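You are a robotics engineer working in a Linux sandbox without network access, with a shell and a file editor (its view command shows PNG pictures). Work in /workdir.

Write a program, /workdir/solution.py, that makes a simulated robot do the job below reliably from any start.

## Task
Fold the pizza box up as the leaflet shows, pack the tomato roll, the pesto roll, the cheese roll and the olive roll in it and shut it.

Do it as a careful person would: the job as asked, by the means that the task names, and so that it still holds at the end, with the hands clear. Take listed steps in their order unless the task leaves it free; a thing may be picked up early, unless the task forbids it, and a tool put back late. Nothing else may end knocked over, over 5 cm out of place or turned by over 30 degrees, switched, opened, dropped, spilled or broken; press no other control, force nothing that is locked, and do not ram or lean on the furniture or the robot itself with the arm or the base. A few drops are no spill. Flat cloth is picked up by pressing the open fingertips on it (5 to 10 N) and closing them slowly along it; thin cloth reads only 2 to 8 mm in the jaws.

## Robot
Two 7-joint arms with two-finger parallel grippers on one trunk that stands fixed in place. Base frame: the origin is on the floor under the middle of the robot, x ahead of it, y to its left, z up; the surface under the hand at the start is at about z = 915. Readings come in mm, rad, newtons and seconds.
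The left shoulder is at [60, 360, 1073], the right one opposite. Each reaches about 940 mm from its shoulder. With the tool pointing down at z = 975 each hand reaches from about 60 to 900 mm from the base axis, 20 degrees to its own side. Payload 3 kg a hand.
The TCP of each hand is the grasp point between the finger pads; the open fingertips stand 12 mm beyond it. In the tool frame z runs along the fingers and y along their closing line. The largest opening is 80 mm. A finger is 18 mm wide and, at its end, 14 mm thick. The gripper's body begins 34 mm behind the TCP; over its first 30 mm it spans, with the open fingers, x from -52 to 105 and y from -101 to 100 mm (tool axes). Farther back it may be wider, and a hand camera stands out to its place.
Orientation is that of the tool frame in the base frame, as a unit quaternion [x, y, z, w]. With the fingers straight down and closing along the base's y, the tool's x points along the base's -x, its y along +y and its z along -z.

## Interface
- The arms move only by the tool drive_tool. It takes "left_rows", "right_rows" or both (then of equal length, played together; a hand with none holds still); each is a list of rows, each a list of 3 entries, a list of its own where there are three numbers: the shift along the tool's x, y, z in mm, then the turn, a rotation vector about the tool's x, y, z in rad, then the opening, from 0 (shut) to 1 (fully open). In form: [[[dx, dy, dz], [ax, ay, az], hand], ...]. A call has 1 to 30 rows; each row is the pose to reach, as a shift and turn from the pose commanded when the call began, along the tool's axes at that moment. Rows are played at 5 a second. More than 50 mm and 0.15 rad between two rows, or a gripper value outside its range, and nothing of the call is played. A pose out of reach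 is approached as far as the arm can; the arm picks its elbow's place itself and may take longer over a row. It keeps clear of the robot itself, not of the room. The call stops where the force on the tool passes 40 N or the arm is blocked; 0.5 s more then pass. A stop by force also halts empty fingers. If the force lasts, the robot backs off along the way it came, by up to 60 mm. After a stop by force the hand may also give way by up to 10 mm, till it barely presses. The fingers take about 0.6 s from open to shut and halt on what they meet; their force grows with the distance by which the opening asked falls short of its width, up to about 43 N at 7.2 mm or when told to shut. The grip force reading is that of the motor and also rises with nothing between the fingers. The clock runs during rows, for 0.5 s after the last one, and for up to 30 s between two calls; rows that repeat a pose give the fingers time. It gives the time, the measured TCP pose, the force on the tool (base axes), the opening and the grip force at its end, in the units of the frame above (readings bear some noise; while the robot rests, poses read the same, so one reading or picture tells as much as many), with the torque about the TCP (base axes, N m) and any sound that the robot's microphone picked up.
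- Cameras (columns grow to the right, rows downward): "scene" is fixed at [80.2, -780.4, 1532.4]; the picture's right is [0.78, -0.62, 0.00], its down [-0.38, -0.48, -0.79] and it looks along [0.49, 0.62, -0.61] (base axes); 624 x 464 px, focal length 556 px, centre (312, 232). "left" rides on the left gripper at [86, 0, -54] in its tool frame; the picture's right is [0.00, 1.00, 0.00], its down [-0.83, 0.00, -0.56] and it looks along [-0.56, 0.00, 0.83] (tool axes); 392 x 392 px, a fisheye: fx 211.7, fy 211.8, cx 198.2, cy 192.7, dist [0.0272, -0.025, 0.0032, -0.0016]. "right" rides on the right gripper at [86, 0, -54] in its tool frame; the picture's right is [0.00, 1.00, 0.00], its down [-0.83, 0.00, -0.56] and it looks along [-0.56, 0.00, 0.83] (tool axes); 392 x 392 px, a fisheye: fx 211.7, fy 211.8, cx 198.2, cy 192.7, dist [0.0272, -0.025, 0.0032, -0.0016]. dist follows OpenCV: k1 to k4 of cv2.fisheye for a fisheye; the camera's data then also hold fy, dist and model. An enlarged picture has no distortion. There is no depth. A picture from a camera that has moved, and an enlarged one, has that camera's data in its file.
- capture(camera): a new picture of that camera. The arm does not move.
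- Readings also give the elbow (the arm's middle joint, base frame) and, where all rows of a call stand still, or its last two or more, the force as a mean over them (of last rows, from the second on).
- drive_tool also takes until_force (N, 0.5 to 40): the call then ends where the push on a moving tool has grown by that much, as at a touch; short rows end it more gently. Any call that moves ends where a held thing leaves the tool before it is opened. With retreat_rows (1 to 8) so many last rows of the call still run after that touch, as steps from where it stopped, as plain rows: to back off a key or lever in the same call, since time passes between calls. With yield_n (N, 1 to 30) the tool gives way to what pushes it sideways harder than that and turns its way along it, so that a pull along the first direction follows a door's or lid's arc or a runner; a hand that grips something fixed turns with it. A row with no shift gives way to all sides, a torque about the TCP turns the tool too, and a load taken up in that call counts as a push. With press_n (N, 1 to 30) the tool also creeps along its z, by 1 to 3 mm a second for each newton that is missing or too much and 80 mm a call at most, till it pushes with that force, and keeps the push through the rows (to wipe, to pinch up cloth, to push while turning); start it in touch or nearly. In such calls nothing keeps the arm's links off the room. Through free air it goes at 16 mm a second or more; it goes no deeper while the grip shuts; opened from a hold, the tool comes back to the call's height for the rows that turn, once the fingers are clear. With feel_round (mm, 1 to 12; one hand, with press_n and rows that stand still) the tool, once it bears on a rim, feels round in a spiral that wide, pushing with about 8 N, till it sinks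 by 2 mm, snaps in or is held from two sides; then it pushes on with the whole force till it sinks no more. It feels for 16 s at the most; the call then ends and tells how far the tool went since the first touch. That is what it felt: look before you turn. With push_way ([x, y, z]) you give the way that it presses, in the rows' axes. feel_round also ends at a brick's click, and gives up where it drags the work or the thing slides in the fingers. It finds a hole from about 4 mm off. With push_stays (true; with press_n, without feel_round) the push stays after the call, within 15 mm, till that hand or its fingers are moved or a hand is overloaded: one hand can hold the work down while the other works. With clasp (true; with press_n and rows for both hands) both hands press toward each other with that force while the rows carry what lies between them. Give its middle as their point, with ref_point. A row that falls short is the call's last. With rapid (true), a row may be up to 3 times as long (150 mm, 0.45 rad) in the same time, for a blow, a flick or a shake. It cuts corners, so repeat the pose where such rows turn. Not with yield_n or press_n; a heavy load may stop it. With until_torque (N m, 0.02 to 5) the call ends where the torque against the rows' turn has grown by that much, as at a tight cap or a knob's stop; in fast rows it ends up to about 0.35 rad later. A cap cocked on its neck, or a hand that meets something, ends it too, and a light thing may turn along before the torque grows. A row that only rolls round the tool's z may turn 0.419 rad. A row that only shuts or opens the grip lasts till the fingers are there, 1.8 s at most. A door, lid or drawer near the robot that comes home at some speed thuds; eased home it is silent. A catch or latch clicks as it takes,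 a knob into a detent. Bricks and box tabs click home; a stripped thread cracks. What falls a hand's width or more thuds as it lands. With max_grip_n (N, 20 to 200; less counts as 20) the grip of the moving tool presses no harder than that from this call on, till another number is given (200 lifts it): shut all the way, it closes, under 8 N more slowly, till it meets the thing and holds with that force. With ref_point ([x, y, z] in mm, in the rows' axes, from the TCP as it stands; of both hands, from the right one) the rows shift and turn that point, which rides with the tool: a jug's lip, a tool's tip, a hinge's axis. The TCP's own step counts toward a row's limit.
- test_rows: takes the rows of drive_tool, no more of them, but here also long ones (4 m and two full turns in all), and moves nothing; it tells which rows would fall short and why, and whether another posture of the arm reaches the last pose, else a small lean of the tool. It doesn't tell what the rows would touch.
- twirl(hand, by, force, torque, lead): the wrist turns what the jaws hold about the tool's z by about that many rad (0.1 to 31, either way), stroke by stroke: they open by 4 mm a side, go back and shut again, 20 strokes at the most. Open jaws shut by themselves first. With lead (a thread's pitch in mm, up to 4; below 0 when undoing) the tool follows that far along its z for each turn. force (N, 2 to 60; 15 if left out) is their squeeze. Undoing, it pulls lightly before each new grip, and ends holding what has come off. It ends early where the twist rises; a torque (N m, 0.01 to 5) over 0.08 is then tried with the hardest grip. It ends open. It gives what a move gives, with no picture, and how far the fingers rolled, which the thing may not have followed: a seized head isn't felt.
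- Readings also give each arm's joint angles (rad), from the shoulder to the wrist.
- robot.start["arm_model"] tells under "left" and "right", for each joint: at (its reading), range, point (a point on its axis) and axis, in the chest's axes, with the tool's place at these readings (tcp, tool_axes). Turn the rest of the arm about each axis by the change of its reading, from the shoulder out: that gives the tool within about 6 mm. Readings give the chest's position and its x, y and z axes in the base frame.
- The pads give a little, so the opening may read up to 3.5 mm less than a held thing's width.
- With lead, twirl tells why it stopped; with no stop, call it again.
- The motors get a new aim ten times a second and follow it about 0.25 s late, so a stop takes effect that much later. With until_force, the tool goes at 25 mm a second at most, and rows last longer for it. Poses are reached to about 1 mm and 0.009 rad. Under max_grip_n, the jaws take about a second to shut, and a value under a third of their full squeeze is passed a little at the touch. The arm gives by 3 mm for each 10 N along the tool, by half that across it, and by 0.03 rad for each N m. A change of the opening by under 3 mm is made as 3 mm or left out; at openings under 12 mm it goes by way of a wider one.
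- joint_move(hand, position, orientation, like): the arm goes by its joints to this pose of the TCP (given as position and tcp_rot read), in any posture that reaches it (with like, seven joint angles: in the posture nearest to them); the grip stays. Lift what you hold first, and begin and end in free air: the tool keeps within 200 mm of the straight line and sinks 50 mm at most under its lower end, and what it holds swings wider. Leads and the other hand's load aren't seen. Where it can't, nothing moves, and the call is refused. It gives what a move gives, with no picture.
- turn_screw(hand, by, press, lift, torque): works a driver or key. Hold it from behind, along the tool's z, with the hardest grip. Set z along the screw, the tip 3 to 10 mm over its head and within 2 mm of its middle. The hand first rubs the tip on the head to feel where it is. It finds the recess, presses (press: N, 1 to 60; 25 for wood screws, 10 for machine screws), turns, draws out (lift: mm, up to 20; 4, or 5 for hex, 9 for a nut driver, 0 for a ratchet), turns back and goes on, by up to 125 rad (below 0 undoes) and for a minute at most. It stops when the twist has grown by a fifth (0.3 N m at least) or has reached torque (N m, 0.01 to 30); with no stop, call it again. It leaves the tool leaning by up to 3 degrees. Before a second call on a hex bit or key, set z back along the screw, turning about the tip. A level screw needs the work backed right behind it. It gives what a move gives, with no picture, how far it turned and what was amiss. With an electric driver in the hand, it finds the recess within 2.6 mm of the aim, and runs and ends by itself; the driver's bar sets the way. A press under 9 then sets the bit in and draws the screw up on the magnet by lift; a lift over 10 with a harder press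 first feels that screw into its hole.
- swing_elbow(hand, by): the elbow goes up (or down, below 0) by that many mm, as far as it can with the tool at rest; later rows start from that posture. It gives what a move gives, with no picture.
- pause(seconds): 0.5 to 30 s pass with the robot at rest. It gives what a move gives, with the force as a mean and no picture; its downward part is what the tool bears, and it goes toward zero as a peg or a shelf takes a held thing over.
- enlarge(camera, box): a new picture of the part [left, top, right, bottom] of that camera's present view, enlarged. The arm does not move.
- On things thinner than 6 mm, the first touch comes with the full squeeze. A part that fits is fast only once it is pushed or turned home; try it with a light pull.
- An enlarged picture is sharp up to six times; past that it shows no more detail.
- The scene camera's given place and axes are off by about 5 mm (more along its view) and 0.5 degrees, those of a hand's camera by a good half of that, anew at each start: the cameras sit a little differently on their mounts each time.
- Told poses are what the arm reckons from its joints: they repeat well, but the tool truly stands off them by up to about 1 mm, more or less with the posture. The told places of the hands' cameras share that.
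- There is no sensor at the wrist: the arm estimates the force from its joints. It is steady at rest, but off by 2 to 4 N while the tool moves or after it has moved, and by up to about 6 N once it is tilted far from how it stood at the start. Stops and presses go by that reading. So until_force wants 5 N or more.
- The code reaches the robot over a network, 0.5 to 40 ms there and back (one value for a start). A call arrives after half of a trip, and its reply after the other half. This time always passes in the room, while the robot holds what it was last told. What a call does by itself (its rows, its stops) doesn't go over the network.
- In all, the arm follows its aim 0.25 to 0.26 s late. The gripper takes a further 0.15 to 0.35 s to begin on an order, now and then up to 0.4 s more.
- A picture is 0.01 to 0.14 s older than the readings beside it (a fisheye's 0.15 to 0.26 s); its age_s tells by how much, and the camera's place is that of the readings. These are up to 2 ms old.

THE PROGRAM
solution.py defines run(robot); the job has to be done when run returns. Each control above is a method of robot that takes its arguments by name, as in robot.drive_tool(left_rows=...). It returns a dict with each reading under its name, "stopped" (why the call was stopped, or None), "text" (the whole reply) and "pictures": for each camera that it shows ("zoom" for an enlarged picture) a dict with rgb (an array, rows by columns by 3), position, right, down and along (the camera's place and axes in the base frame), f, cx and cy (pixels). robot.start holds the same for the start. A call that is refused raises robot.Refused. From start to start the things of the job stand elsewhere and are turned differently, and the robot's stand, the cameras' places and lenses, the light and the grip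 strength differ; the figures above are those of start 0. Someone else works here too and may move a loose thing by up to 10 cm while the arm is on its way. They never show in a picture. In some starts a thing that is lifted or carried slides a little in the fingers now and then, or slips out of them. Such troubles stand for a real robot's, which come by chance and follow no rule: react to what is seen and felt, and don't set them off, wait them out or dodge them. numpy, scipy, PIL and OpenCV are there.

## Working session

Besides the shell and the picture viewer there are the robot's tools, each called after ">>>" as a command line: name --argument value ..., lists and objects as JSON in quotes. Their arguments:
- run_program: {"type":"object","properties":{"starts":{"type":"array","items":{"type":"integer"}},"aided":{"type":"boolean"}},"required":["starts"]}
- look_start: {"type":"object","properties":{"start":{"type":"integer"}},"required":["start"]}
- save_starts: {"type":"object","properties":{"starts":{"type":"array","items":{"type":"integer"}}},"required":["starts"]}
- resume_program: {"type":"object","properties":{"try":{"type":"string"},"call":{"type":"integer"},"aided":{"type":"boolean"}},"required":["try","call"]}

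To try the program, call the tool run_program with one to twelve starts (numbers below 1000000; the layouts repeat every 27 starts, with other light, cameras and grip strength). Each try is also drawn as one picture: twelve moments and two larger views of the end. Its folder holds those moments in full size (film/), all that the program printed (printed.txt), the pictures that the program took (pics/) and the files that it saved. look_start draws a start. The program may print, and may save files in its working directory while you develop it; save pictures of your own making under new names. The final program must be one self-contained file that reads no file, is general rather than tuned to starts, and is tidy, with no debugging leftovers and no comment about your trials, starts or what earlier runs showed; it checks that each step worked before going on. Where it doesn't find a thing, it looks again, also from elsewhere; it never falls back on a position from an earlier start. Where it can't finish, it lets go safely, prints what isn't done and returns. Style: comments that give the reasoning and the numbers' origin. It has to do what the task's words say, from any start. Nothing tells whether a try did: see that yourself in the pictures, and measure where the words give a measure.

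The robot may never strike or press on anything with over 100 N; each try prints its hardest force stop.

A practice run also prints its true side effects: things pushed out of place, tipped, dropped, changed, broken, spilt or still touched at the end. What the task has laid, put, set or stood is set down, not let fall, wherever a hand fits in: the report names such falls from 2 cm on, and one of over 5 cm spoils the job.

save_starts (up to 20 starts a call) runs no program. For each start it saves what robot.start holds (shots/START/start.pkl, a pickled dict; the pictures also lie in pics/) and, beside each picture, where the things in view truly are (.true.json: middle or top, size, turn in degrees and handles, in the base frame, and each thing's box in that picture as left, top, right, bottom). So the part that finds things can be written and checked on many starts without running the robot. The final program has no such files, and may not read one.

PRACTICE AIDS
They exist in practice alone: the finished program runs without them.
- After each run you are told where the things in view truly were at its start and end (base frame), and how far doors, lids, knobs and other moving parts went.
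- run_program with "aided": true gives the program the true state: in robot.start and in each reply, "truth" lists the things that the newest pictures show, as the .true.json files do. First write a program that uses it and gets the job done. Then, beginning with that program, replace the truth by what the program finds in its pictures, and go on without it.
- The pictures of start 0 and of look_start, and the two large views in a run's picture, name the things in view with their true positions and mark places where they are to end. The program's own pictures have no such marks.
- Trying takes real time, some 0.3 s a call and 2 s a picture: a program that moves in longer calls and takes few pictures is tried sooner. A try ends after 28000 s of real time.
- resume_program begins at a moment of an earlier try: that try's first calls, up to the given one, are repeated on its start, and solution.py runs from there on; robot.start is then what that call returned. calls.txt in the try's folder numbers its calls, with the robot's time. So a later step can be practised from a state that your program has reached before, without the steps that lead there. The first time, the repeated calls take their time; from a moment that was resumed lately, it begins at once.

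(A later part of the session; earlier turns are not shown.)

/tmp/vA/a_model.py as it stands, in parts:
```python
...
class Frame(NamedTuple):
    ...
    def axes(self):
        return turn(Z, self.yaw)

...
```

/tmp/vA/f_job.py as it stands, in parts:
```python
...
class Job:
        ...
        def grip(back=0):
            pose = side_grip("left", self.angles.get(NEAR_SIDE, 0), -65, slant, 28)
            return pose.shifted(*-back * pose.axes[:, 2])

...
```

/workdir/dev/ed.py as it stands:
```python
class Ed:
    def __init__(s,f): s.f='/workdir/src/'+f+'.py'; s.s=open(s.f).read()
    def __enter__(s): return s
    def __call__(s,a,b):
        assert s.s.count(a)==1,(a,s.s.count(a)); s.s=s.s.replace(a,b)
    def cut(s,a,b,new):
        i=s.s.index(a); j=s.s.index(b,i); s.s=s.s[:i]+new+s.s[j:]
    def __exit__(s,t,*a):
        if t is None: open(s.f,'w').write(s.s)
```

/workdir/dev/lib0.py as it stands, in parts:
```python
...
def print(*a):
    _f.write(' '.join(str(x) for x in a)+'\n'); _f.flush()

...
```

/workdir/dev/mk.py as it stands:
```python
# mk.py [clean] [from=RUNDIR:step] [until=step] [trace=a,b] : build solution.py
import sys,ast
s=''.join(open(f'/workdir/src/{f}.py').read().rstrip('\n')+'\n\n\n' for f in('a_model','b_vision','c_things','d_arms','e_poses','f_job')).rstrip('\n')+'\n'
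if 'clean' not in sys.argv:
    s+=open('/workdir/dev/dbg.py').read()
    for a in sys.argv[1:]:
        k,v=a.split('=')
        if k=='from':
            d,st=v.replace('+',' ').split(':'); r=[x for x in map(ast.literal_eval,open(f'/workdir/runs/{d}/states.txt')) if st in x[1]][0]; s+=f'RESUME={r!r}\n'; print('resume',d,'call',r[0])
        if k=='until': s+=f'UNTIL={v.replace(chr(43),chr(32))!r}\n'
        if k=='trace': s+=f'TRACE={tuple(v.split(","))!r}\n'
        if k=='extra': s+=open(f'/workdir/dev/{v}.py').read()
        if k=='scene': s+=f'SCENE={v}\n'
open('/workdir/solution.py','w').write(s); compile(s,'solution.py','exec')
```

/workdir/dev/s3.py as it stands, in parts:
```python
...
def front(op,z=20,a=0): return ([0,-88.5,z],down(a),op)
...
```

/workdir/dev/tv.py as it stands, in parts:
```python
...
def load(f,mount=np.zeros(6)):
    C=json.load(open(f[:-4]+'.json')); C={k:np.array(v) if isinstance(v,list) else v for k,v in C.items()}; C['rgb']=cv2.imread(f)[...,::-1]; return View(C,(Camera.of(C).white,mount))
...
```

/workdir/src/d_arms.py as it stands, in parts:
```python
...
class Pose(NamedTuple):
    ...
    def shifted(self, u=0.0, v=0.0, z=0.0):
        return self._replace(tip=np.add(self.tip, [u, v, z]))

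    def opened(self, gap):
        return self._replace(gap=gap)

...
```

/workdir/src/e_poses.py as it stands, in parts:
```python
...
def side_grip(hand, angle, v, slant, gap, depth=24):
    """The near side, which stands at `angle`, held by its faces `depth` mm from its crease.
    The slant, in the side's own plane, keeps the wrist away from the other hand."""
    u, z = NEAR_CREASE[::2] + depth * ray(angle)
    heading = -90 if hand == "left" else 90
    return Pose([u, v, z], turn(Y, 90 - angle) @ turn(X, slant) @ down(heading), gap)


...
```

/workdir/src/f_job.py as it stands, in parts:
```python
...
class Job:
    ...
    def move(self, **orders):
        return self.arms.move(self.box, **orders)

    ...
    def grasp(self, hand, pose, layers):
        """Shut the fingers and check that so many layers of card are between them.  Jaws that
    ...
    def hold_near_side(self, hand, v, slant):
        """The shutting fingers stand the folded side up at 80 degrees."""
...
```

```bash
cd /workdir && awk '/== fold in the near front ear/,/== roll the front/' runs/089_start20/log.txt | cut -c1-200 | head -75; for d in runs/086_* runs/089_*; do echo $d $(grep "start_front_wall:.* R " $d/log.txt | head -1 | cut -c30-140); done
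```

```text
== fold in the near front ear call 110 t 206
    m111 let_go:1079 t208 L [ 93.8 -65.8  27.7] e [-0.3 -0.5 -0.5] F [-0.   0.1 -1.9] w 56.4 g 0.1  
    m112 let_go:1080 t209 L [104.4 -81.   84.6] e [-0.  -0.3 -0.6] F [-0.8 -0.2 -2.7] w 56.4 g 0.1  
    m113 look:927 t212 L [  40.  -176.   163.6] e [ 0.5 -0.9 -0.4] F [-0.7  1.2  0.4] w 80.0 g 0.0  
  #114 fit ok [ 679.6 -269.4  178.7] share 0.76 doubt 0.5 side+:58/ true-est u -1.4 v 2.6 yaw 0.3 tilt 0 | Fbe=66 Ffe=74 Fwing=15 Nbe=68
    m115 hold_near_side:1135 t217 R [99.8 83.9 79.1] e [-0.3  0.6  0.4] F [ 0.  -0.6  1.1] w 66.0 g 0.0  
    m116 hold_near_side:1136 t218 R [91.1 58.4 20.8] e [0.5 0.4 0.7] F [ 1.3 -0.6  0.1] w 66.0 g 0.2  
    m117 hold_near_side:1137 t220 R [90.8 58.2 20.1] e [ 0.2  0.2 -0.1] F [ 0.7 -0.7 -0.9] w 14.3 g 0.1  
    m118 grasp:1065 t222 R [89.8 58.7 22.9] e [-0.8  0.7  2.8] F [0.5 0.5 4.6] w 2.8 g 22.8  
    m119 hold_near_side:1139 t223 R [91.  58.2 27.8] e [ 0.3  0.2 -0.4] F [-0.2 -0.3 -1.4] w 2.8 g 22.7  
    m120 look:927 t224 L [  39.8 -175.5  163.7] e [ 0.1 -0.8 -0.3] F [-0.6  0.9  0.4] w 80.0 g 0.1  
  #121 fit ok [ 675.6 -269.6  177.7] share 0.56 doubt 0.6 true-est u -3.5 v 3.3 yaw 1.3 tilt 2 | Fbe=65 Nbe=68 Nside=78
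    m122 push_ear:1224 t226 L [ 117.9 -126.    11.9] e [-0.4  0.  -0.1] F [-0.5  0.2 -1.5] w 0.0 g 17.6  
    m124 push_ear:1225 t234 L [ 51.1 -79.6  18.9] e [ 0.3 -0.6 -0.1] F [ 0.1 -0.3 -0.3] w 0.0 g 18.1  
    m125 push_ear:1227 t236 L [  66.6 -119.3   97.2] e [-0.1 -0.9 -0.6] F [-0.6 -0.3 -2.7] w 0.0 g 17.6  
    m126 look:927 t238 L [  40.7 -174.5  164.4] e [ 0.2 -0.8  0.4] F [-0.1  0.5 -1.1] w 80.0 g 0.0  
  #127 fit ok [ 676.  -269.8  177.6] share 0.58 doubt 0.6 ear+-:76/67.3 true-est u -3.1 v 3.1 yaw 1.4 tilt 2 | Fbe=65 Nbe=68 Nfe=67 Nside=78
== start the front wall call 127 t 238
    m128 start_front_wall:1278 t240 L [  56.6 -405.8  234.2] e [-0.4 -0.3  0.2] F [ 0.4  1.5 -2. ] w 80.0 g 0.2  
    m129 let_go:1079 t242 R [86.1 60.  28. ] e [ 0.2  0.7 -0.1] F [1.  0.9 1.4] w 56.1 g 0.0  
    m130 let_go:1080 t243 R [95.2 85.2 81.1] e [ 0.4  0.4 -0.6] F [ 0.1  1.  -0.3] w 56.1 g 0.0  
    m131 hold_near_side:1135 t245 R [101.6 -39.9  83.8] e [ 0.6 -0.2 -0.2] F [-0.3  1.5  0.5] w 66.0 g 0.0  
    m132 hold_near_side:1136 t246 R [ 90.5 -44.7  19.7] e [-0.2  0.3 -0.4] F [-0.4  0.1  0.9] w 66.0 g 0.1  
    m133 hold_near_side:1137 t248 R [ 90.6 -44.8  19.9] e [-0.1  0.2 -0.2] F [-0.8 -1.   0.7] w 14.3 g 0.1  
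    m134 grasp:1065 t250 R [ 89.6 -45.1  22.8] e [-1.1 -0.1  2.7] F [-2.3  1.2  6.5] w 2.8 g 22.8  
    m135 hold_near_side:1139 t251 R [ 90.3 -44.8  28.3] e [-0.3  0.2  0.2] F [ 0.8  0.4 -0.4] w 2.8 g 23.3  
    m136 start_front_wall:1284 t256 R [ 90.9 -85.8  56. ] e [0.3 0.8 0.1] F [-1.5  2.3  4. ] w 2.8 g 23.7  
    m137 start_front_wall:1285 t258 R [ 90.7 -44.1  28.9] e [0.1 0.9 0.8] F [-0.5 -1.2  1. ] w 2.8 g 22.7  
    m138 let_go:1079 t260 R [ 90.6 -44.5  27.8] e [-0.   0.5 -0.3] F [0.7 0.2 1. ] w 55.8 g 0.0  
    m139 let_go:1080 t262 R [101.5 -39.3  87.1] e [0.5 0.5 0.1] F [ 0.3  0.8 -1.3] w 55.8 g 0.1  
    m140 hold_near_side:1135 t263 R [100.2  83.1  79.5] e [ 0.1 -0.2  0.8] F [ 1.6  0.2 -1.5] w 65.7 g 0.0  
    m141 hold_near_side:1136 t264 R [90.7 58.5 20.4] e [0.1 0.5 0.3] F [1.9 0.8 1. ] w 65.7 g 0.1  
    m142 hold_near_side:1137 t267 R [90.8 58.5 20.4] e [0.2 0.5 0.2] F [1.9 0.8 0.7] w 13.9 g 0.1  
    m143 grasp:1065 t268 R [89.8 58.7 23.2] e [-0.8  0.7  3.1] F [ 0.1 -0.8  3.9] w 2.8 g 23.4  
    m144 hold_near_side:1139 t269 R [90.9 58.4 28.1] e [ 0.2  0.4 -0. ] F [ 1.1  0.2 -0.2] w 2.8 g 22.6  
    m145 look:927 t271 L [  40.8 -174.   163.3] e [ 0.1 -0.5 -0.7] F [-1.1  0.1 -0.4] w 80.0 g 0.1  
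  #146 fit ok [ 673.6 -271.   177.3] share 0.58 doubt 0.6 front:4/0.2 true-est u -1.6 v 3.9 yaw -0.3 tilt 2 | inner=1 Fbe=65 Nbe=67 Nfe=67 Nside=78 top=1
!! start the front wall: the look shows it undone
    m147 start_front_wall:1278 t275 L [  57.5 -405.7  233.9] e [ 0.5 -0.2 -0.1] F [ 0.1  0.3 -0.7] w 80.0 g 0.0  
    m148 let_go:1079 t277 R [88.6 57.9 28.1] e [ 0.6  0.8 -0. ] F [ 0.8  1.1 -0.5] w 55.8 g 0.1  
    m149 let_go:1080 t278 R [97.7 82.5 81.7] e [ 0.3 -0.   0. ] F [-0.2 -0.7 -1.7] w 55.8 g 0.1  
    m150 hold_near_side:1135 t280 R [101.  -39.6  84.3] e [-0.1  0.2  0.3] F [ 0.2  1.1 -0.7] w 65.7 g 0.2  
    m151 hold_near_side:1136 t281 R [ 91.2 -44.3  20.4] e [0.5 0.7 0.3] F [0.4 2.1 1.2] w 65.7 g 0.1  
    m152 hold_near_side:1137 t283 R [ 91.2 -44.3  20.4] e [0.5 0.7 0.3] F [0.8 1.5 0.7] w 13.9 g 0.4  
    m153 grasp:1065 t285 R [ 90.2 -44.5  23.2] e [-0.5  0.5  3.1] F [2.  2.4 5.3] w 2.8 g 22.7  
    m154 hold_near_side:1139 t286 R [ 90.7 -44.8  27.9] e [ 0.   0.2 -0.2] F [ 0.5  0.4 -0.1] w 2.8 g 23.2  
    m155 start_front_wall:1284 t291 R [ 90.3 -86.5  55.9] e [-0.3  0.1 -0. ] F [0.2 2.  4.4] w 2.8 g 23.2  
    m156 start_front_wall:1285 t294 R [ 90.4 -44.1  28.8] e [-0.2  0.9  0.7] F [0.1 0.1 4. ] w 2.8 g 22.8  
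    m157 let_go:1079 t296 R [ 90.7 -44.4  28. ] e [ 0.1  0.6 -0.1] F [1.3 0.8 0.8] w 55.8 g 0.0  
    m158 let_go:1080 t297 R [101.7 -39.3  87.2] e [0.6 0.5 0.2] F [-0.9 -0.1  0. ] w 55.8 g 0.1  
    m159 hold_near_side:1135 t298 R [100.7  83.9  78.5] e [ 0.6  0.6 -0.2] F [ 0.7 -0.9 -0.9] w 65.7 g 0.1  
    m160 hold_near_side:1136 t299 R [90.6 58.4 19.8] e [-0.1  0.4 -0.3] F [1.  0.6 1.1] w 65.7 g 0.1  
    m161 hold_near_side:1137 t302 R [90.7 58.3 19.8] e [-0.   0.3 -0.3] F [1.4 0.7 1.1] w 13.9 g 0.1  
    m162 grasp:1065 t304 R [89.8 58.5 22.4] e [-0.9  0.5  2.3] F [-1.   0.3  5.3] w 2.8 g 22.9  
    m163 hold_near_side:1139 t304 R [90.5 58.2 27.9] e [-0.1  0.2 -0.2] F [ 1.   0.2 -0.7] w 2.8 g 23.3  
    m164 look:927 t307 L [  40.8 -173.9  164. ] e [ 0.1 -0.5  0. ] F [ 0.9  0.9 -1. ] w 80.0 g 0.1  
  #165 fit ok [ 672.2 -271.9  177.2] share 0.57 doubt 0.5 front:6/4.1 true-est u -0.9 v 2.1 yaw -0.2 tilt 2 | front=4 inner=1 Fbe=65 Nbe=67 Nfe=66 Nside=78 top=1
!! start the front wall: the look shows it undone
    m166 start_front_wall:1278 t310 L [  57.8 -405.4  233.5] e [ 0.8  0.2 -0.5] F [-0.4  1.6 -0.7] w 80.0 g 0.1  
    m167 let_go:1079 t312 R [89.  57.1 28. ] e [-0.2 -0.1 -0.1] F [-1.2 -1.6  1.1] w 56.4 g 0.1  
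    m168 let_go:1080 t313 R [99.1 83.1 81.6] e [ 0.6  0.5 -0.1] F [ 1.1 -0.4 -0.8] w 56.4 g 0.0  
    m169 hold_near_side:1135 t314 R [101.1 -39.5  83.8] e [ 0.1  0.3 -0.2] F [ 1.7  0.6 -0.2] w 66.7 g 0.1  
    m170 hold_near_side:1136 t316 R [ 90.9 -44.8  19.7] e [ 0.2  0.2 -0.4] F [ 1.   0.3 -0.1] w 66.7 g 0.0  
    m171 hold_near_side:1137 t318 R [ 91.  -44.9  19.7] e [ 0.3  0.1 -0.4] F [ 1.   0.3 -0.7] w 13.6 g 0.1  
    m172 grasp:1065 t320 R [ 90.  -45.   22.8] e [-0.7  0.   2.7] F [-1.3  1.2  4.7] w 2.8 g 22.7  
    m173 hold_near_side:1139 t321 R [ 91.  -45.   27.4] e [ 0.4 -0.  -0.7] F [ 0.4 -0.1  1. ] w 2.8 g 23.4  
    m174 start_front_wall:1284 t326 R [ 90.8 -86.9  56.1] e [ 0.1 -0.3  0.2] F [-1.1  3.7  6.1] w 2.8 g 22.8  
    m175 start_front_wall:1285 t329 R [ 91.  -44.8  27.6] e [ 0.3  0.2 -0.5] F [-0.9 -0.2  1.3] w 2.8 g 23.1  
    m176 let_go:1079 t331 R [ 90.9 -44.7  27.6] e [ 0.2  0.3 -0.5] F [ 0.5  0.8 -0.3] w 56.4 g 0.1  
    m177 let_go:1080 t332 R [102.  -40.3  87.1] e [ 0.9 -0.5  0.1] F [ 0.4  2.4 -0.4] w 56.4 g 0.1  
    m178 hold_near_side:1135 t333 R [100.3  82.9  79.1] e [ 0.2 -0.5  0.4] F [ 1.  -1.2 -0.4] w 66.3 g 0.0  
    m179 hold_near_side:1136 t334 R [90.9 58.3 19.8] e [ 0.2  0.3 -0.3] F [ 1.2  0.4 -0.3] w 66.3 g 0.0  
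    m180 hold_near_side:1137 t337 R [90.9 58.4 19.8] e [ 0.2  0.4 -0.3] F [ 1.3 -0.  -0.4] w 14.3 g 0.7  
    m181 grasp:1065 t338 R [90.2 58.6 22.2] e [-0.4  0.6  2.1] F [0.5 0.9 4.1] w 2.8 g 23.1  
    m182 hold_near_side:1139 t339 R [91.1 58.3 27.4] e [ 0.4  0.3 -0.7] F [ 1.2  1.3 -1.9] w 2.8 g 23.0  
runs/086_start42 4 t287 R [ 91.1 -87. 56.5] e [ 0.5 -0.4 0.7] F [-2.3 1.3 3.5] w 2.7 g 24.7
runs/086_start55 4 t288 R [ 90.5 -86.9 57.2] e [-0.2 -0.3 1.3] F [0.6 0.9 1.3] w 2.6 g 33.9
runs/086_start57 4 t305 R [ 90.2 -86.7 56.7] e [-0.5 -0.1 0.8] F [-2. -1.6 5.2] w 2.7 g 30.8
runs/086_start58 4 t268 R [ 90.6 -87. 57.2] e [-0. -0.3 1.3] F [1.6 2.3 2.9] w 2.6 g 36.4
runs/086_start60 4 t275 R [ 90.8 -86.9 56.4] e [ 0.1 -0.2 0.5] F [0.3 3.9 1.7] w 2.6 g 40.1
runs/086_start62 4 t287 R [ 90.6 -86.8 56. ] e [-0.1 -0.1 0.1] F [-0.6 1.3 2.1] w 2.6 g 39.6
runs/086_start65 4 t320 R [ 91.2 -87.1 56.3] e [ 0.5 -0.5 0.4] F [-0.3 1.9 4.2] w 2.5 g 42.1
runs/086_start66 4 t296 R [ 90.9 -86.8 56.9] e [ 0.2 -0.2 1. ] F [-3. 0.7 -0.1] w 2.5 g 43.8
runs/089_start15 4 t271 R [ 90.2 -86.4 56.9] e [-0.5 0.3 1.1] F [-0.9 -1.1 0.8] w 2.7 g 31.1
runs/089_start20 4 t256 R [ 90.9 -85.8 56. ] e [0.3 0.8 0.1] F [-1.5 2.3 4. ] w 2.8 g 23.7
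runs/089_start21 4 t274 R [ 90.6 -86.4 56.9] e [-0. 0.2 1.1] F [-0. 1. 5.5] w 2.7 g 22.9
runs/089_start3 4 t298 R [ 91.4 -87. 57.1] e [ 0.7 -0.4 1.2] F [ 0.3 0.8 -0.7] w 2.6 g 27.0
runs/089_start6 4 t274 R [ 90.9 -87.5 57.1] e [ 0.3 -0.8 1.3] F [0.5 0.3 2.5] w 2.8 g 25.8
runs/089_start8 4 t306 R [ 90.8 -87.2 55.9] e [ 0.1 -0.6 -0. ] F [ 3.9 -1.7 1.9] w 2.6 g 32.1
```

```bash
cd /workdir && sed -n 1,75p src/e_poses.py; ls runs/089_start20/film; ls runs/089_start20/pics | sed -n 1,200p | grep png | tr '\n' ' '
```

```text
# ----------------------------------------------------------------------- poses at the box

NEAR_CREASE = np.array([SIDE, 0, MID])
FAR_CREASE = np.array([-SIDE, 0, MID])
FRONT_CREASE = np.array([0, -END, MID])
BACK_CREASE = np.array([0, END, MID])
BALANCE = 60.0    # v of the flat blank's centre of weight


def side_grip(hand, angle, v, slant, gap, depth=24):
    """The near side, which stands at `angle`, held by its faces `depth` mm from its crease.
    The slant, in the side's own plane, keeps the wrist away from the other hand."""
    u, z = NEAR_CREASE[::2] + depth * ray(angle)
    heading = -90 if hand == "left" else 90
    return Pose([u, v, z], turn(Y, 90 - angle) @ turn(X, slant) @ down(heading), gap)


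def lifted(grip, angle, side_angle):
    """A grip on the flat near side, with the base raised about the far crease."""
    return grip.turned(-Y, side_angle - angle, NEAR_CREASE).turned(-Y, angle, FAR_CREASE)


def far_side_push(angle):
    """Shut fingers behind the far side, from upright on at its face.  Before that they lift its
    edge by friction, for which they bear on it by 3 mm while it is low."""
    out, z = NEAR_CREASE[::2] + (47.5 if angle < 90 else 36) * ray(angle) + MID * ray(angle - 90)
    bearing = np.interp(angle, [26, 60], [3, 0])
    return Pose([bearing - out - HALF, -15, max(2.5, z - 11 * (angle < 90))], down(180), 0)


def ear_axes(s, t, angle):
    """The outer face's normal and the direction of an ear on an upright side."""
    cos, sin = ray(angle)
    return np.array([s * cos, t * sin, 0]), np.array([-s * sin, t * cos, 0])


def far_ear_push(t, angle, side_angle, off=0):
    """One pad of the open hand on a far ear, low down: pushed high up, the ear would lever the
    side over and jam its own corner on the floor.  The hand turns with it up to 90 degrees."""
    height, heading = 8 + 7 * ray(min(angle, 90))[1], min(angle, 90)
    normal, along = ear_axes(FAR, t, angle)
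    root = np.array([-SIDE - height / np.tan(np.radians(side_angle)), t * EAR, height])
    pad = root + 36 * along + (MID + HALF * ray(angle - heading)[1] + off) * normal
    closing = ear_axes(FAR, t, heading)[0]
    lean = turn(np.cross(Z, closing), 9 * (1 - heading / 90))
    return Pose(pad - OPEN / 2 * lean @ closing, lean @ down(90 - t * heading), OPEN)


def near_ear_push(t, angle, side_angle, off=0):
    """The same for a near ear, by the shut fingers' edge, which leaves the other hand room."""
    heading = min(angle, 100)
    normal, along = ear_axes(NEAR, t, angle)
    root = np.array([SIDE + 30 / np.tan(np.radians(side_angle)), t * EAR,
                     12 + 7 * ray(min(angle, 90))[1]])
    tip = root + 38 * along + (MID + ray(angle - heading) @ [HALF, 18] + off) * normal
    return Pose(tip, down(t * heading) @ turn(Y, -9), 0)


def frontward(angle):
    """(v, z) direction of a panel that has been folded up from the front by `angle`."""
    return ray(angle) * [-1, 1]


def inner_wall_point(bend, distance):
    """(v, z) on the inner wall's outer face, with the front wall upright and the two creases
    above it bent by `bend` together."""
    return (FRONT_CREASE[1:] + WALL * frontward(90) + WALL_TOP * frontward(90 + bend / 2)
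            + distance * frontward(90 + bend) + MID * frontward(bend))


FRONT_U = 30.0    # the left hand works the front wall this far off its middle, to spare reach


def front_finger(point, gap, behind):
    """The left hand upright, with the point `behind` the pad of its lid-side finger at (v, z)."""
00_0s.png
01_38s.png
02_80s.png
03_108s.png
04_166s.png
05_236s.png
06_329s.png
07_452s.png
08_625s.png
09_696s.png
10_814s.png
11_875s.png
000_left.png 000_right.png 000_scene.png 004_right.png 006_right.png 009_right.png 011_right.png 013_right.png 022_right.png 031_right.png 033_right.png 036_left.png 038_left.png 042_right.png 049_right.png 064_right.png 074_right.png 081_right.png 090_right.png 093_right.png 102_right.png 116_right.png 118_right.png 128_right.png 135_right.png 140_left.png 148_left.png 155_left.png 176_left.png 197_left.png 218_left.png 221_left.png 247_left.png 256_right.png 264_right.png 272_right.png 275_right.png 283_right.png 298_right.png 301_right.png 315_right.png 329_right.png 336_right.png 340_right.png 345_right.png 348_left.png 352_left.png 354_left.png 369_right.png 372_left.png 376_left.png 378_left.png 388_scene.png 389_left.png 410_right.png 413_left.png 416_left.png 420_left.png 423_right.png 427_left.png 429_left.png 444_right.png 447_left.png 450_left.png 453_left.png 456_right.png 460_left.png 462_left.png 477_right.png 480_left.png 483_left.png 486_left.png 489_right.png 501_right.png 504_left.png 507_left.png 510_left.png 513_right.png 524_right.png 527_left.png 531_left.png 534_left.png 537_right.png 548_right.png 551_left.png 554_left.png 557_left.png 560_right.png 572_right.png 581_scene.png 
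```

```bash
cd /workdir && python3 dev/mk.py from=089_start20:start+the+front until=roll+the+front trace=start_front_wall && sed -n 125,140p runs/087_start20/calls.txt | tr '\n' ';'; echo; sed -n 125,140p runs/089_start20/calls.txt | tr '\n' ';'
```

```text
resume 089_start20 call 127
125 239.4 s drive_tool;126 241.2 s drive_tool;127 241.2 s capture;128 243.6 s drive_tool;129 245.5 s drive_tool;130 246.4 s drive_tool;131 247.8 s drive_tool;132 249.1 s drive_tool;133 251.4 s drive_tool;134 252.9 s drive_tool;135 253.6 s drive_tool;136 258.5 s drive_tool;137 261.4 s drive_tool;138 263.5 s drive_tool;139 264.4 s drive_tool;140 265.7 s drive_tool;
125 236.3 s drive_tool;126 238.0 s drive_tool;127 238.0 s capture;128 240.5 s drive_tool;129 242.4 s drive_tool;130 243.3 s drive_tool;131 244.6 s drive_tool;132 245.9 s drive_tool;133 248.2 s drive_tool;134 249.9 s drive_tool;135 250.6 s drive_tool;136 255.5 s drive_tool;137 258.4 s drive_tool;138 260.5 s drive_tool;139 261.5 s drive_tool;140 262.8 s drive_tool;
```

>>> resume_program --try "089_start20" --call 127 --aided true

```text
start 20: the program ran to its end; ended at 345 s after 68 calls; force stops 0; side effects: pizza box right side is still touched; picture: runs/090_start20/film.png
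truly, at the start (base frame, mm): pizza box middle [752.0, -278.0, 916.0], turned 180.0 degrees; tomato roll middle [758.0, 86.0, 929.0], turned -89.0 degrees; pizza box inside top [752.0, -280.0, 918.0], turned 180.0 degrees; pesto roll middle [756.0, 170.0, 929.0], turned -19.0 degrees; cheese roll middle [674.0, 84.0, 929.0], turned 51.0 degrees; olive roll middle [672.0, 168.0, 929.0], turned 121.0 degrees; small baking tin middle [715.0, 127.0, 920.0], turned -89.0 degrees; kitchen scale tare button middle [876.0, 227.0, 934.0], slid to -0.0 (shut 0.0, open 2.0); toaster browning dial middle [877.0, 60.0, 953.0], turned to 100.0 degrees (shut 0.0, open 250.0); toaster lever middle [986.0, 90.0, 1041.0], slid to -0.0 (shut 0.0, open 76.0); pizza box right side middle [641.0, -278.0, 916.0], turned to 0.0 degrees (shut 90.0, open 0.0); pizza box right front ear middle [642.0, -160.0, 916.0], turned to -0.0 degrees (shut 90.0, open 0.0); pizza box inner wall middle [752.0, -108.0, 916.0], turned to 0.0 degrees (shut 90.0, open 0.0); kitchen scale middle [960.0, 285.0, 924.0], turned -88.0 degrees; toaster middle [1017.0, 90.0, 1010.0], turned -90.0 degrees; pizza box wall top middle [752.0, -135.0, 916.0], turned to -0.0 degrees (shut 90.0, open 0.0)
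truly, at the end (base frame, mm): pizza box middle [671.0, -275.0, 919.0], turned 177.0 degrees; tomato roll middle [758.0, 86.0, 929.0], turned -89.0 degrees; pizza box inside top [671.0, -277.0, 921.0], turned 177.0 degrees; pesto roll middle [756.0, 170.0, 929.0], turned -19.0 degrees; cheese roll middle [674.0, 84.0, 929.0], turned 51.0 degrees; olive roll middle [672.0, 168.0, 929.0], turned 121.0 degrees; pizza box right back ear middle [600.0, -371.0, 950.0], turned to 67.2 degrees (shut 90.0, open 0.0); pizza box right side middle [580.0, -271.0, 946.0], turned to 77.7 degrees (shut 90.0, open 0.0); pizza box back wall middle [665.0, -391.0, 919.0], turned to 0.0 degrees (shut 90.0, open 0.0); pizza box inner wall middle [680.0, -111.0, 948.0], turned to 1.3 degrees (shut 90.0, open 0.0); pizza box right front ear middle [612.0, -172.0, 950.0], turned to 66.8 degrees (shut 90.0, open 0.0); pizza box wall top middle [679.0, -136.0, 937.0], turned to 1.2 degrees (shut 90.0, open 0.0); pizza box left back ear middle [737.0, -378.0, 947.0], turned to 64.9 degrees (shut 90.0, open 0.0); pizza box right lid wing middle [559.0, -499.0, 922.0], turned to 0.0 degrees (shut 90.0, open 0.0); pizza box front wall middle [677.0, -161.0, 928.0], turned to 20.7 degrees (shut 90.0, open 0.0); pizza box lid middle [660.0, -501.0, 919.0], turned to -0.0 degrees (shut 90.0, open 0.0)
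truly, parts that move: kitchen scale tare button slides from 0 (shut) to 2 (open) mm: -0 at the start, -0 to -0 on the way, -0 at the end; toaster browning dial turns from 0 (shut) to 250 (open) degrees: 100 at the start, 100 to 100 on the way, 100 at the end; toaster lever slides from 0 (shut) to 76 (open) mm: -0 at the start, -0 to -0 on the way, -0 at the end; pizza box right side turns from 90 (shut) to 0 (open) degrees: 0 at the start, 0 to 100.3 on the way, 77.7 at the end; pizza box right front ear turns from 90 (shut) to 0 (open) degrees: -0 at the start, -0 to 121.5 on the way, 66.8 at the end; pizza box inner wall turns from 90 (shut) to 0 (open) degrees: 0 at the start, 0 to 5.7 on the way, 1.3 at the end; pizza box wall top turns from 90 (shut) to 0 (open) degrees: -0 at the start, -0 to 6.8 on the way, 1.2 at the end; pizza box right back ear turns from 90 (shut) to 0 (open) degrees: 0 at the start, 0 to 122.4 on the way, 67.2 at the end
start the front wall: the look shows it undone
start the front wall: the look shows it undone
```

```bash
cd /workdir && grep -E "fit|start_front|>|!!" runs/090_start20/log.txt | cut -c1-200; ls runs/090_start20/pics | grep scene.png | tr '\n' ' '; python3 - <<'E'
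import glob,cv2,numpy as np,json
fs=sorted(glob.glob('runs/090_start20/pics/*_scene.png'))
for f in fs:
    t=f.replace('.png','.true.json')
    try:
        T={t['name']:t for t in json.load(open(t))['things']}; print(f[-14:],T['pizza box'])
    except Exception as e: print(f[-14:],e)
sel=[fs[2],fs[5],fs[8]] if len(fs)>8 else fs[:3]
cv2.imwrite('pics/s.png',np.hstack([cv2.imread(f) for f in sel]))
E
```

```text
    m129 start_front_wall:1278 t241 L [  57.  -406.1  234.1] e [ 0.  -0.6  0.1] F [-0.4  1.3 -0.9] w 80.0 g 0.1  
      > Fbe=65 Ffe=74 Fside=74 Nbe=68 Nfe=67 Nside=78
    m138 start_front_wall:1284 t256 R [ 91.  -86.5  56.5] e [0.3 0.2 0.6] F [-1.3  2.4  3.7] w 2.8 g 23.1  
      > back=-3 front=12 inner=6 Fbe=65 Ffe=74 Fside=74 Nbe=68 Nfe=67 Nside=83 top=7
    m140 start_front_wall:1285 t259 R [ 90.5 -44.6  28.4] e [-0.2  0.4  0.3] F [-0.5 -0.3  2.3] w 2.8 g 23.4  
      > back=1 inner=1 Fbe=65 Ffe=74 Fside=74 Nbe=67 Nfe=67 Nside=80 top=1
  #150 fit ok [ 673.6 -273.2  177.4] share 0.60 doubt 0.5 front:2/0.3 true-est u -1.6 v 2.8 yaw 0.6 tilt 2 | inner=1 Fbe=65 Fside=74 Nbe=67 Nfe=67 Nside=78 top=1
!! start the front wall: the look shows it undone
    m151 start_front_wall:1278 t277 L [  57.  -406.3  234.2] e [ 0.  -0.7  0.2] F [-0.8  2.2 -1.4] w 80.0 g 0.0  
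      > Fbe=65 Ffe=74 Fside=74 Nbe=67 Nfe=67 Nside=78
    m160 start_front_wall:1284 t292 R [ 90.4 -86.7  56.3] e [-0.2 -0.1  0.5] F [0.7 4.1 4.3] w 2.8 g 22.9  
      > back=-3 front=17 inner=5 Fbe=65 Ffe=73 Fside=74 Nbe=67 Nfe=66 Nside=83 top=7
    m162 start_front_wall:1285 t295 R [ 90.3 -44.3  28.5] e [-0.4  0.7  0.4] F [0.2 0.6 2.1] w 2.8 g 22.7  
      > back=2 front=4 inner=1 Fbe=65 Ffe=73 Fside=74 Nbe=67 Nfe=66 Nside=80 top=1
  #172 fit ok [ 671.6 -274.3  177.3] share 0.60 doubt 0.5 front:6/3.7 true-est u -1.6 v 3.7 yaw -0.3 tilt 2 | front=4 inner=1 Fbe=65 Nbe=67 Nfe=66 Nside=78 top=1
!! start the front wall: the look shows it undone
    m173 start_front_wall:1278 t311 L [  57.6 -406.   234.1] e [ 0.6 -0.5  0.1] F [-1.2  0.5 -0.2] w 80.0 g 0.1  
      > front=4 Fbe=65 Ffe=73 Fside=74 Nbe=67 Nfe=66 Nside=78
    m182 start_front_wall:1284 t327 R [ 90.4 -86.7  56. ] e [-0.3 -0.1  0.2] F [-0.8  4.5  4.2] w 2.8 g 22.8  
      > back=-3 front=46 inner=2 Fbe=65 Ffe=73 Fside=74 Nbe=67 Nfe=76 Nside=79 top=4
    m184 start_front_wall:1285 t330 R [ 91.2 -44.4  27.8] e [ 0.5  0.6 -0.3] F [ 1.  -1.   3.1] w 2.8 g 23.2  
      > back=2 front=21 inner=1 Fbe=65 Ffe=73 Fside=74 Nbe=67 Nfe=67 Nside=80 top=1
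  #194 fit ok [ 669.4 -272.3  177.1] share 0.55 doubt 0.8 front:24/20.7 true-est u -1.8 v 3.6 yaw -0.1 tilt 2 | front=21 inner=1 Fbe=65 Nbe=67 Nfe=67 Nside=78 top=1
159_scene.png 169_scene.png 171_scene.png 183_scene.png 193_scene.png 195_scene.png 207_scene.png 216_scene.png 218_scene.png 228_scene.png /159_scene.png [Errno 2] No such file or directory: 'runs/090_start20/pics/159_scene.true.json'
/169_scene.png [Errno 2] No such file or directory: 'runs/090_start20/pics/169_scene.true.json'
/171_scene.png [Errno 2] No such file or directory: 'runs/090_start20/pics/171_scene.true.json'
/183_scene.png [Errno 2] No such file or directory: 'runs/090_start20/pics/183_scene.true.json'
/193_scene.png [Errno 2] No such file or directory: 'runs/090_start20/pics/193_scene.true.json'
/195_scene.png [Errno 2] No such file or directory: 'runs/090_start20/pics/195_scene.true.json'
/207_scene.png [Errno 2] No such file or directory: 'runs/090_start20/pics/207_scene.true.json'
/216_scene.png [Errno 2] No such file or directory: 'runs/090_start20/pics/216_scene.true.json'
/218_scene.png [Errno 2] No such file or directory: 'runs/090_start20/pics/218_scene.true.json'
/228_scene.png [Errno 2] No such file or directory: 'runs/090_start20/pics/228_scene.true.json'
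```

View /workdir/pics/s.png

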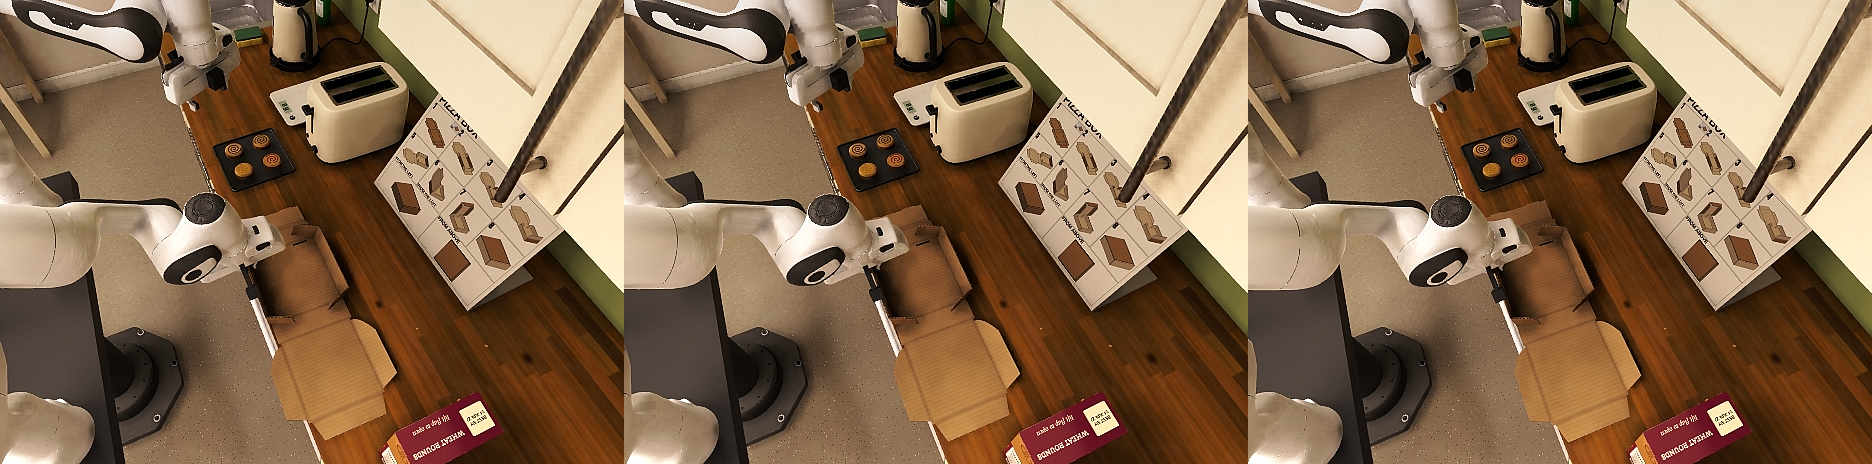

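```bash
cd /workdir && python3 - <<'E'
import glob,cv2,numpy as np,json
ims=[cv2.resize(cv2.imread(f'runs/090_start20/pics/{n}_scene.png')[120:420,130:430],None,fx=2,fy=2,interpolation=cv2.INTER_CUBIC) for n in (169,193,216)]
cv2.imwrite('pics/s.png',np.hstack(ims))
E
```

```text
(no output)
```

View /workdir/pics/s.png

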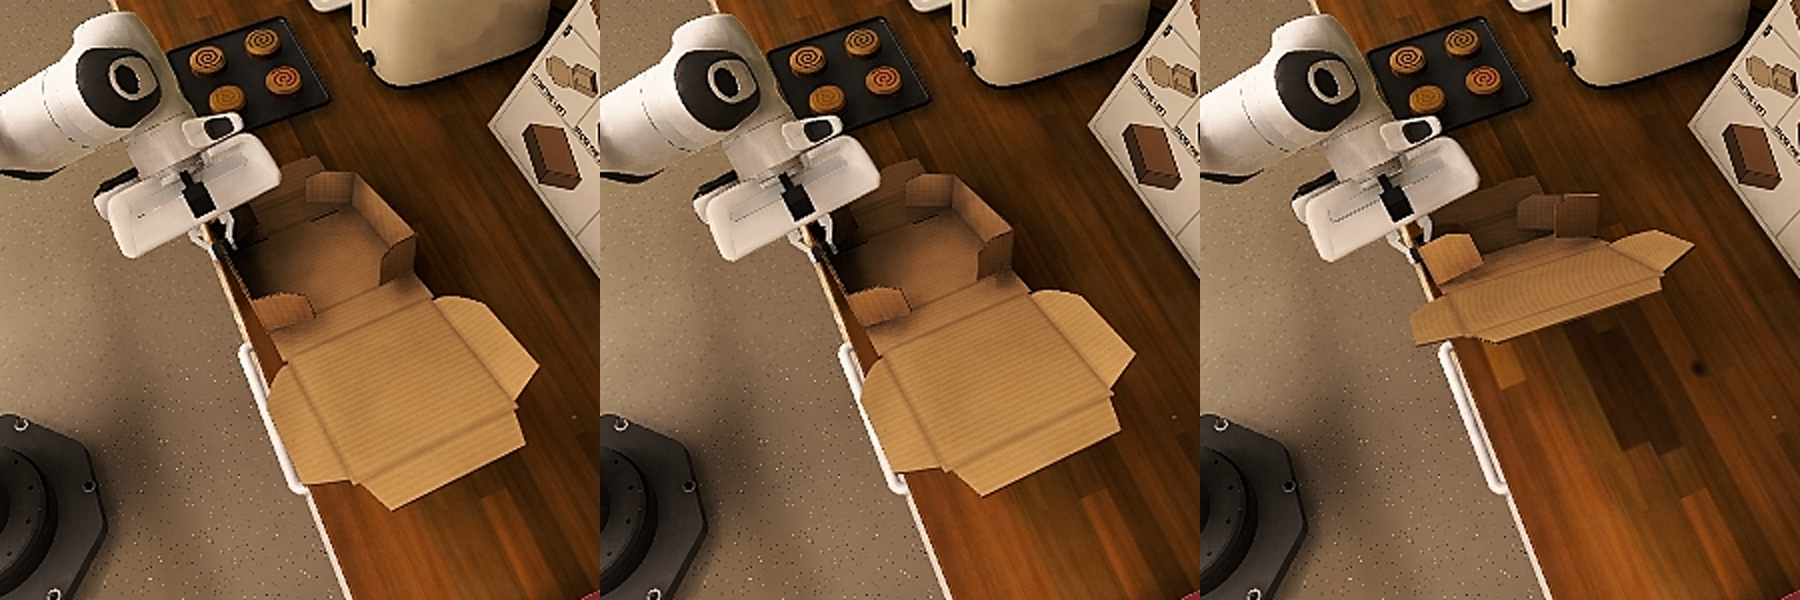

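```bash
cd /workdir && for d in runs/086_* runs/089_*; do echo "$d: $(awk '/== fold in the near front ear/,/== roll the front/' $d/log.txt | grep -E "grasp" | head -3 | sed -E 's/.* e \[([^]]*)\] F \[([^]]*)\] w [0-9.]+ g ([0-9.]+).*/\1/' | awk '{printf "%s ", $3}') tilt $(awk '/== fold in the near front ear/,/== roll the front/' $d/log.txt | grep -oE "tilt [0-9]+" | cut -c6- | tr '\n' ' ') g $(awk '/== fold in the near front ear/,/== roll the front/' $d/log.txt | grep -E "grasp" | head -1 | grep -oE "g [0-9.]+")"; done
```

```text
runs/086_start42: 2.8 3.2 3.1  tilt 0 2 2 2  g g 24.9
runs/086_start55: 3.7 3.9 4.1  tilt 0 1 2 1  g g 33.8
runs/086_start57: 2.7 3.4 3.2  tilt 0 2 2 2  g g 31.0
runs/086_start58: 3.2 3.6 3.2  tilt 0 2 2 2  g g 36.9
runs/086_start60: 2.4 3.3 2.3  tilt 0 2 2 2  g g 39.9
runs/086_start62: 2. 3.1 1.8  tilt 0 2 2 2  g g 39.9
runs/086_start65: 2.3 2.7 2.  tilt 0 2 2 2  g g 41.5
runs/086_start66: 2.9 3.2 3.2  tilt 0 2 2 1  g g 44.1
runs/089_start15: 3.3 3.4 2.6  tilt 0 2 2 2  g g 32.2
runs/089_start20: 2.8 2.7 3.1  tilt 0 2 2 2 2 2  g g 22.8
runs/089_start21: 3.4 3.4 3.5  tilt 0 1 1 1  g g 23.0
runs/089_start3: 3. 3.7 3.6  tilt 0 2 2 2  g g 26.1
runs/089_start6: 3.3 4. 3.6  tilt 0 2 2 1  g g 25.8
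runs/089_start8: 2.7 3.8 2.9  tilt 0 2 2 2 2  g g 32.2
```

```bash
cd /workdir && python3 - <<'E'
exec(open('/workdir/dev/ed.py').read())
with Ed('f_job') as e:
    e('''    def hold_near_side(self, hand, v, slant):
        """The shutting fingers stand the folded side up at 80 degrees."""
''','''    def hold_near_side(self, hand, v, slant, deeper=0):
        """The shutting fingers stand the folded side up at 80 degrees; then they may go deeper."""
''')
    e('''        self.grasp(hand, low, 1)
        self.move(**{hand: [grip.opened(0).shifted(z=3)]})    # the rising side has lifted the pads
''','''        if deeper:
            low = low.shifted(*deeper * low.axes[:, 2])
            self.move(**{hand: [low.opened(14)]}, step=5)
        self.grasp(hand, low, 1)
        self.move(**{hand: [low.opened(0).shifted(z=8)]})    # the rising side has lifted the pads
''')
    e('''        bear only 0.35 N m, so for this the side is held near the front."""
''','''        bear only 0.35 N m, so for this the side is held near the front, and so deep that the
        palm stops it if it twists in them."""
''')
    e('''self.hold_near_side("right", -45, -5)''','''self.hold_near_side("right", -45, 0, deeper=14)''')
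    e('''side_grip("right", 80, -45, -5, 0)''','''side_grip("right", 80, -45, 0, 0)''')
E
python3 dev/mk.py from=089_start20:start+the+front until=square+the+near trace=start_front_wall
```

```text
resume 089_start20 call 127
```

>>> resume_program --try "089_start20" --call 127 --aided true

```text
start 20: the program ran to its end; ended at 357 s after 75 calls; force stops 0; side effects: pizza box right side is still touched; picture: runs/091_start20/film.png
truly, at the start (base frame, mm): pizza box middle [752.0, -278.0, 916.0], turned 180.0 degrees; tomato roll middle [758.0, 86.0, 929.0], turned -89.0 degrees; pizza box inside top [752.0, -280.0, 918.0], turned 180.0 degrees; pesto roll middle [756.0, 170.0, 929.0], turned -19.0 degrees; cheese roll middle [674.0, 84.0, 929.0], turned 51.0 degrees; olive roll middle [672.0, 168.0, 929.0], turned 121.0 degrees; small baking tin middle [715.0, 127.0, 920.0], turned -89.0 degrees; kitchen scale tare button middle [876.0, 227.0, 934.0], slid to -0.0 (shut 0.0, open 2.0); toaster browning dial middle [877.0, 60.0, 953.0], turned to 100.0 degrees (shut 0.0, open 250.0); toaster lever middle [986.0, 90.0, 1041.0], slid to -0.0 (shut 0.0, open 76.0); pizza box right side middle [641.0, -278.0, 916.0], turned to 0.0 degrees (shut 90.0, open 0.0); pizza box right front ear middle [642.0, -160.0, 916.0], turned to -0.0 degrees (shut 90.0, open 0.0); pizza box inner wall middle [752.0, -108.0, 916.0], turned to 0.0 degrees (shut 90.0, open 0.0); kitchen scale middle [960.0, 285.0, 924.0], turned -88.0 degrees; toaster middle [1017.0, 90.0, 1010.0], turned -90.0 degrees; pizza box wall top middle [752.0, -135.0, 916.0], turned to -0.0 degrees (shut 90.0, open 0.0)
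truly, at the end (base frame, mm): pizza box middle [669.0, -243.0, 919.0], turned 179.0 degrees; tomato roll middle [758.0, 86.0, 929.0], turned -89.0 degrees; pizza box inside top [669.0, -245.0, 920.0], turned 179.0 degrees; pesto roll middle [756.0, 170.0, 929.0], turned -19.0 degrees; cheese roll middle [674.0, 84.0, 929.0], turned 51.0 degrees; olive roll middle [672.0, 168.0, 929.0], turned 121.0 degrees; pizza box right back ear middle [607.0, -341.0, 945.0], turned to 67.4 degrees (shut 90.0, open 0.0); pizza box right side middle [583.0, -242.0, 944.0], turned to 89.1 degrees (shut 90.0, open 0.0); pizza box back wall middle [668.0, -359.0, 919.0], turned to -0.8 degrees (shut 90.0, open 0.0); pizza box wall top middle [671.0, -154.0, 966.0], turned to 89.1 degrees (shut 90.0, open 0.0); pizza box left back ear middle [731.0, -343.0, 943.0], turned to 65.1 degrees (shut 90.0, open 0.0); pizza box front wall middle [671.0, -151.0, 942.0], turned to 89.4 degrees (shut 90.0, open 0.0); pizza box inner wall middle [671.0, -158.0, 942.0], turned to 90.0 degrees (shut 90.0, open 0.0); pizza box right lid wing middle [566.0, -472.0, 920.0], turned to 0.0 degrees (shut 90.0, open 0.0); pizza box left side middle [757.0, -244.0, 941.0], turned to 89.2 degrees (shut 90.0, open 0.0); pizza box lid middle [667.0, -470.0, 919.0], turned to -0.2 degrees (shut 90.0, open 0.0)
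truly, parts that move: kitchen scale tare button slides from 0 (shut) to 2 (open) mm: -0 at the start, -0 to -0 on the way, -0 at the end; toaster browning dial turns from 0 (shut) to 250 (open) degrees: 100 at the start, 100 to 100 on the way, 100 at the end; toaster lever slides from 0 (shut) to 76 (open) mm: -0 at the start, -0 to -0 on the way, -0 at the end; pizza box right side turns from 90 (shut) to 0 (open) degrees: 0 at the start, 0 to 90 on the way, 89.1 at the end; pizza box right front ear turns from 90 (shut) to 0 (open) degrees: -0 at the start, -0 to 90.2 on the way, 89.6 at the end; pizza box inner wall turns from 90 (shut) to 0 (open) degrees: 0 at the start, 0 to 109.1 on the way, 90 at the end; pizza box wall top turns from 90 (shut) to 0 (open) degrees: -0 at the start, -0 to 98.1 on the way, 89.1 at the end; pizza box right back ear turns from 90 (shut) to 0 (open) degrees: 67.7 at the start, 67.4 to 67.7 on the way, 67.4 at the end
start the front wall: the look shows it undone
```

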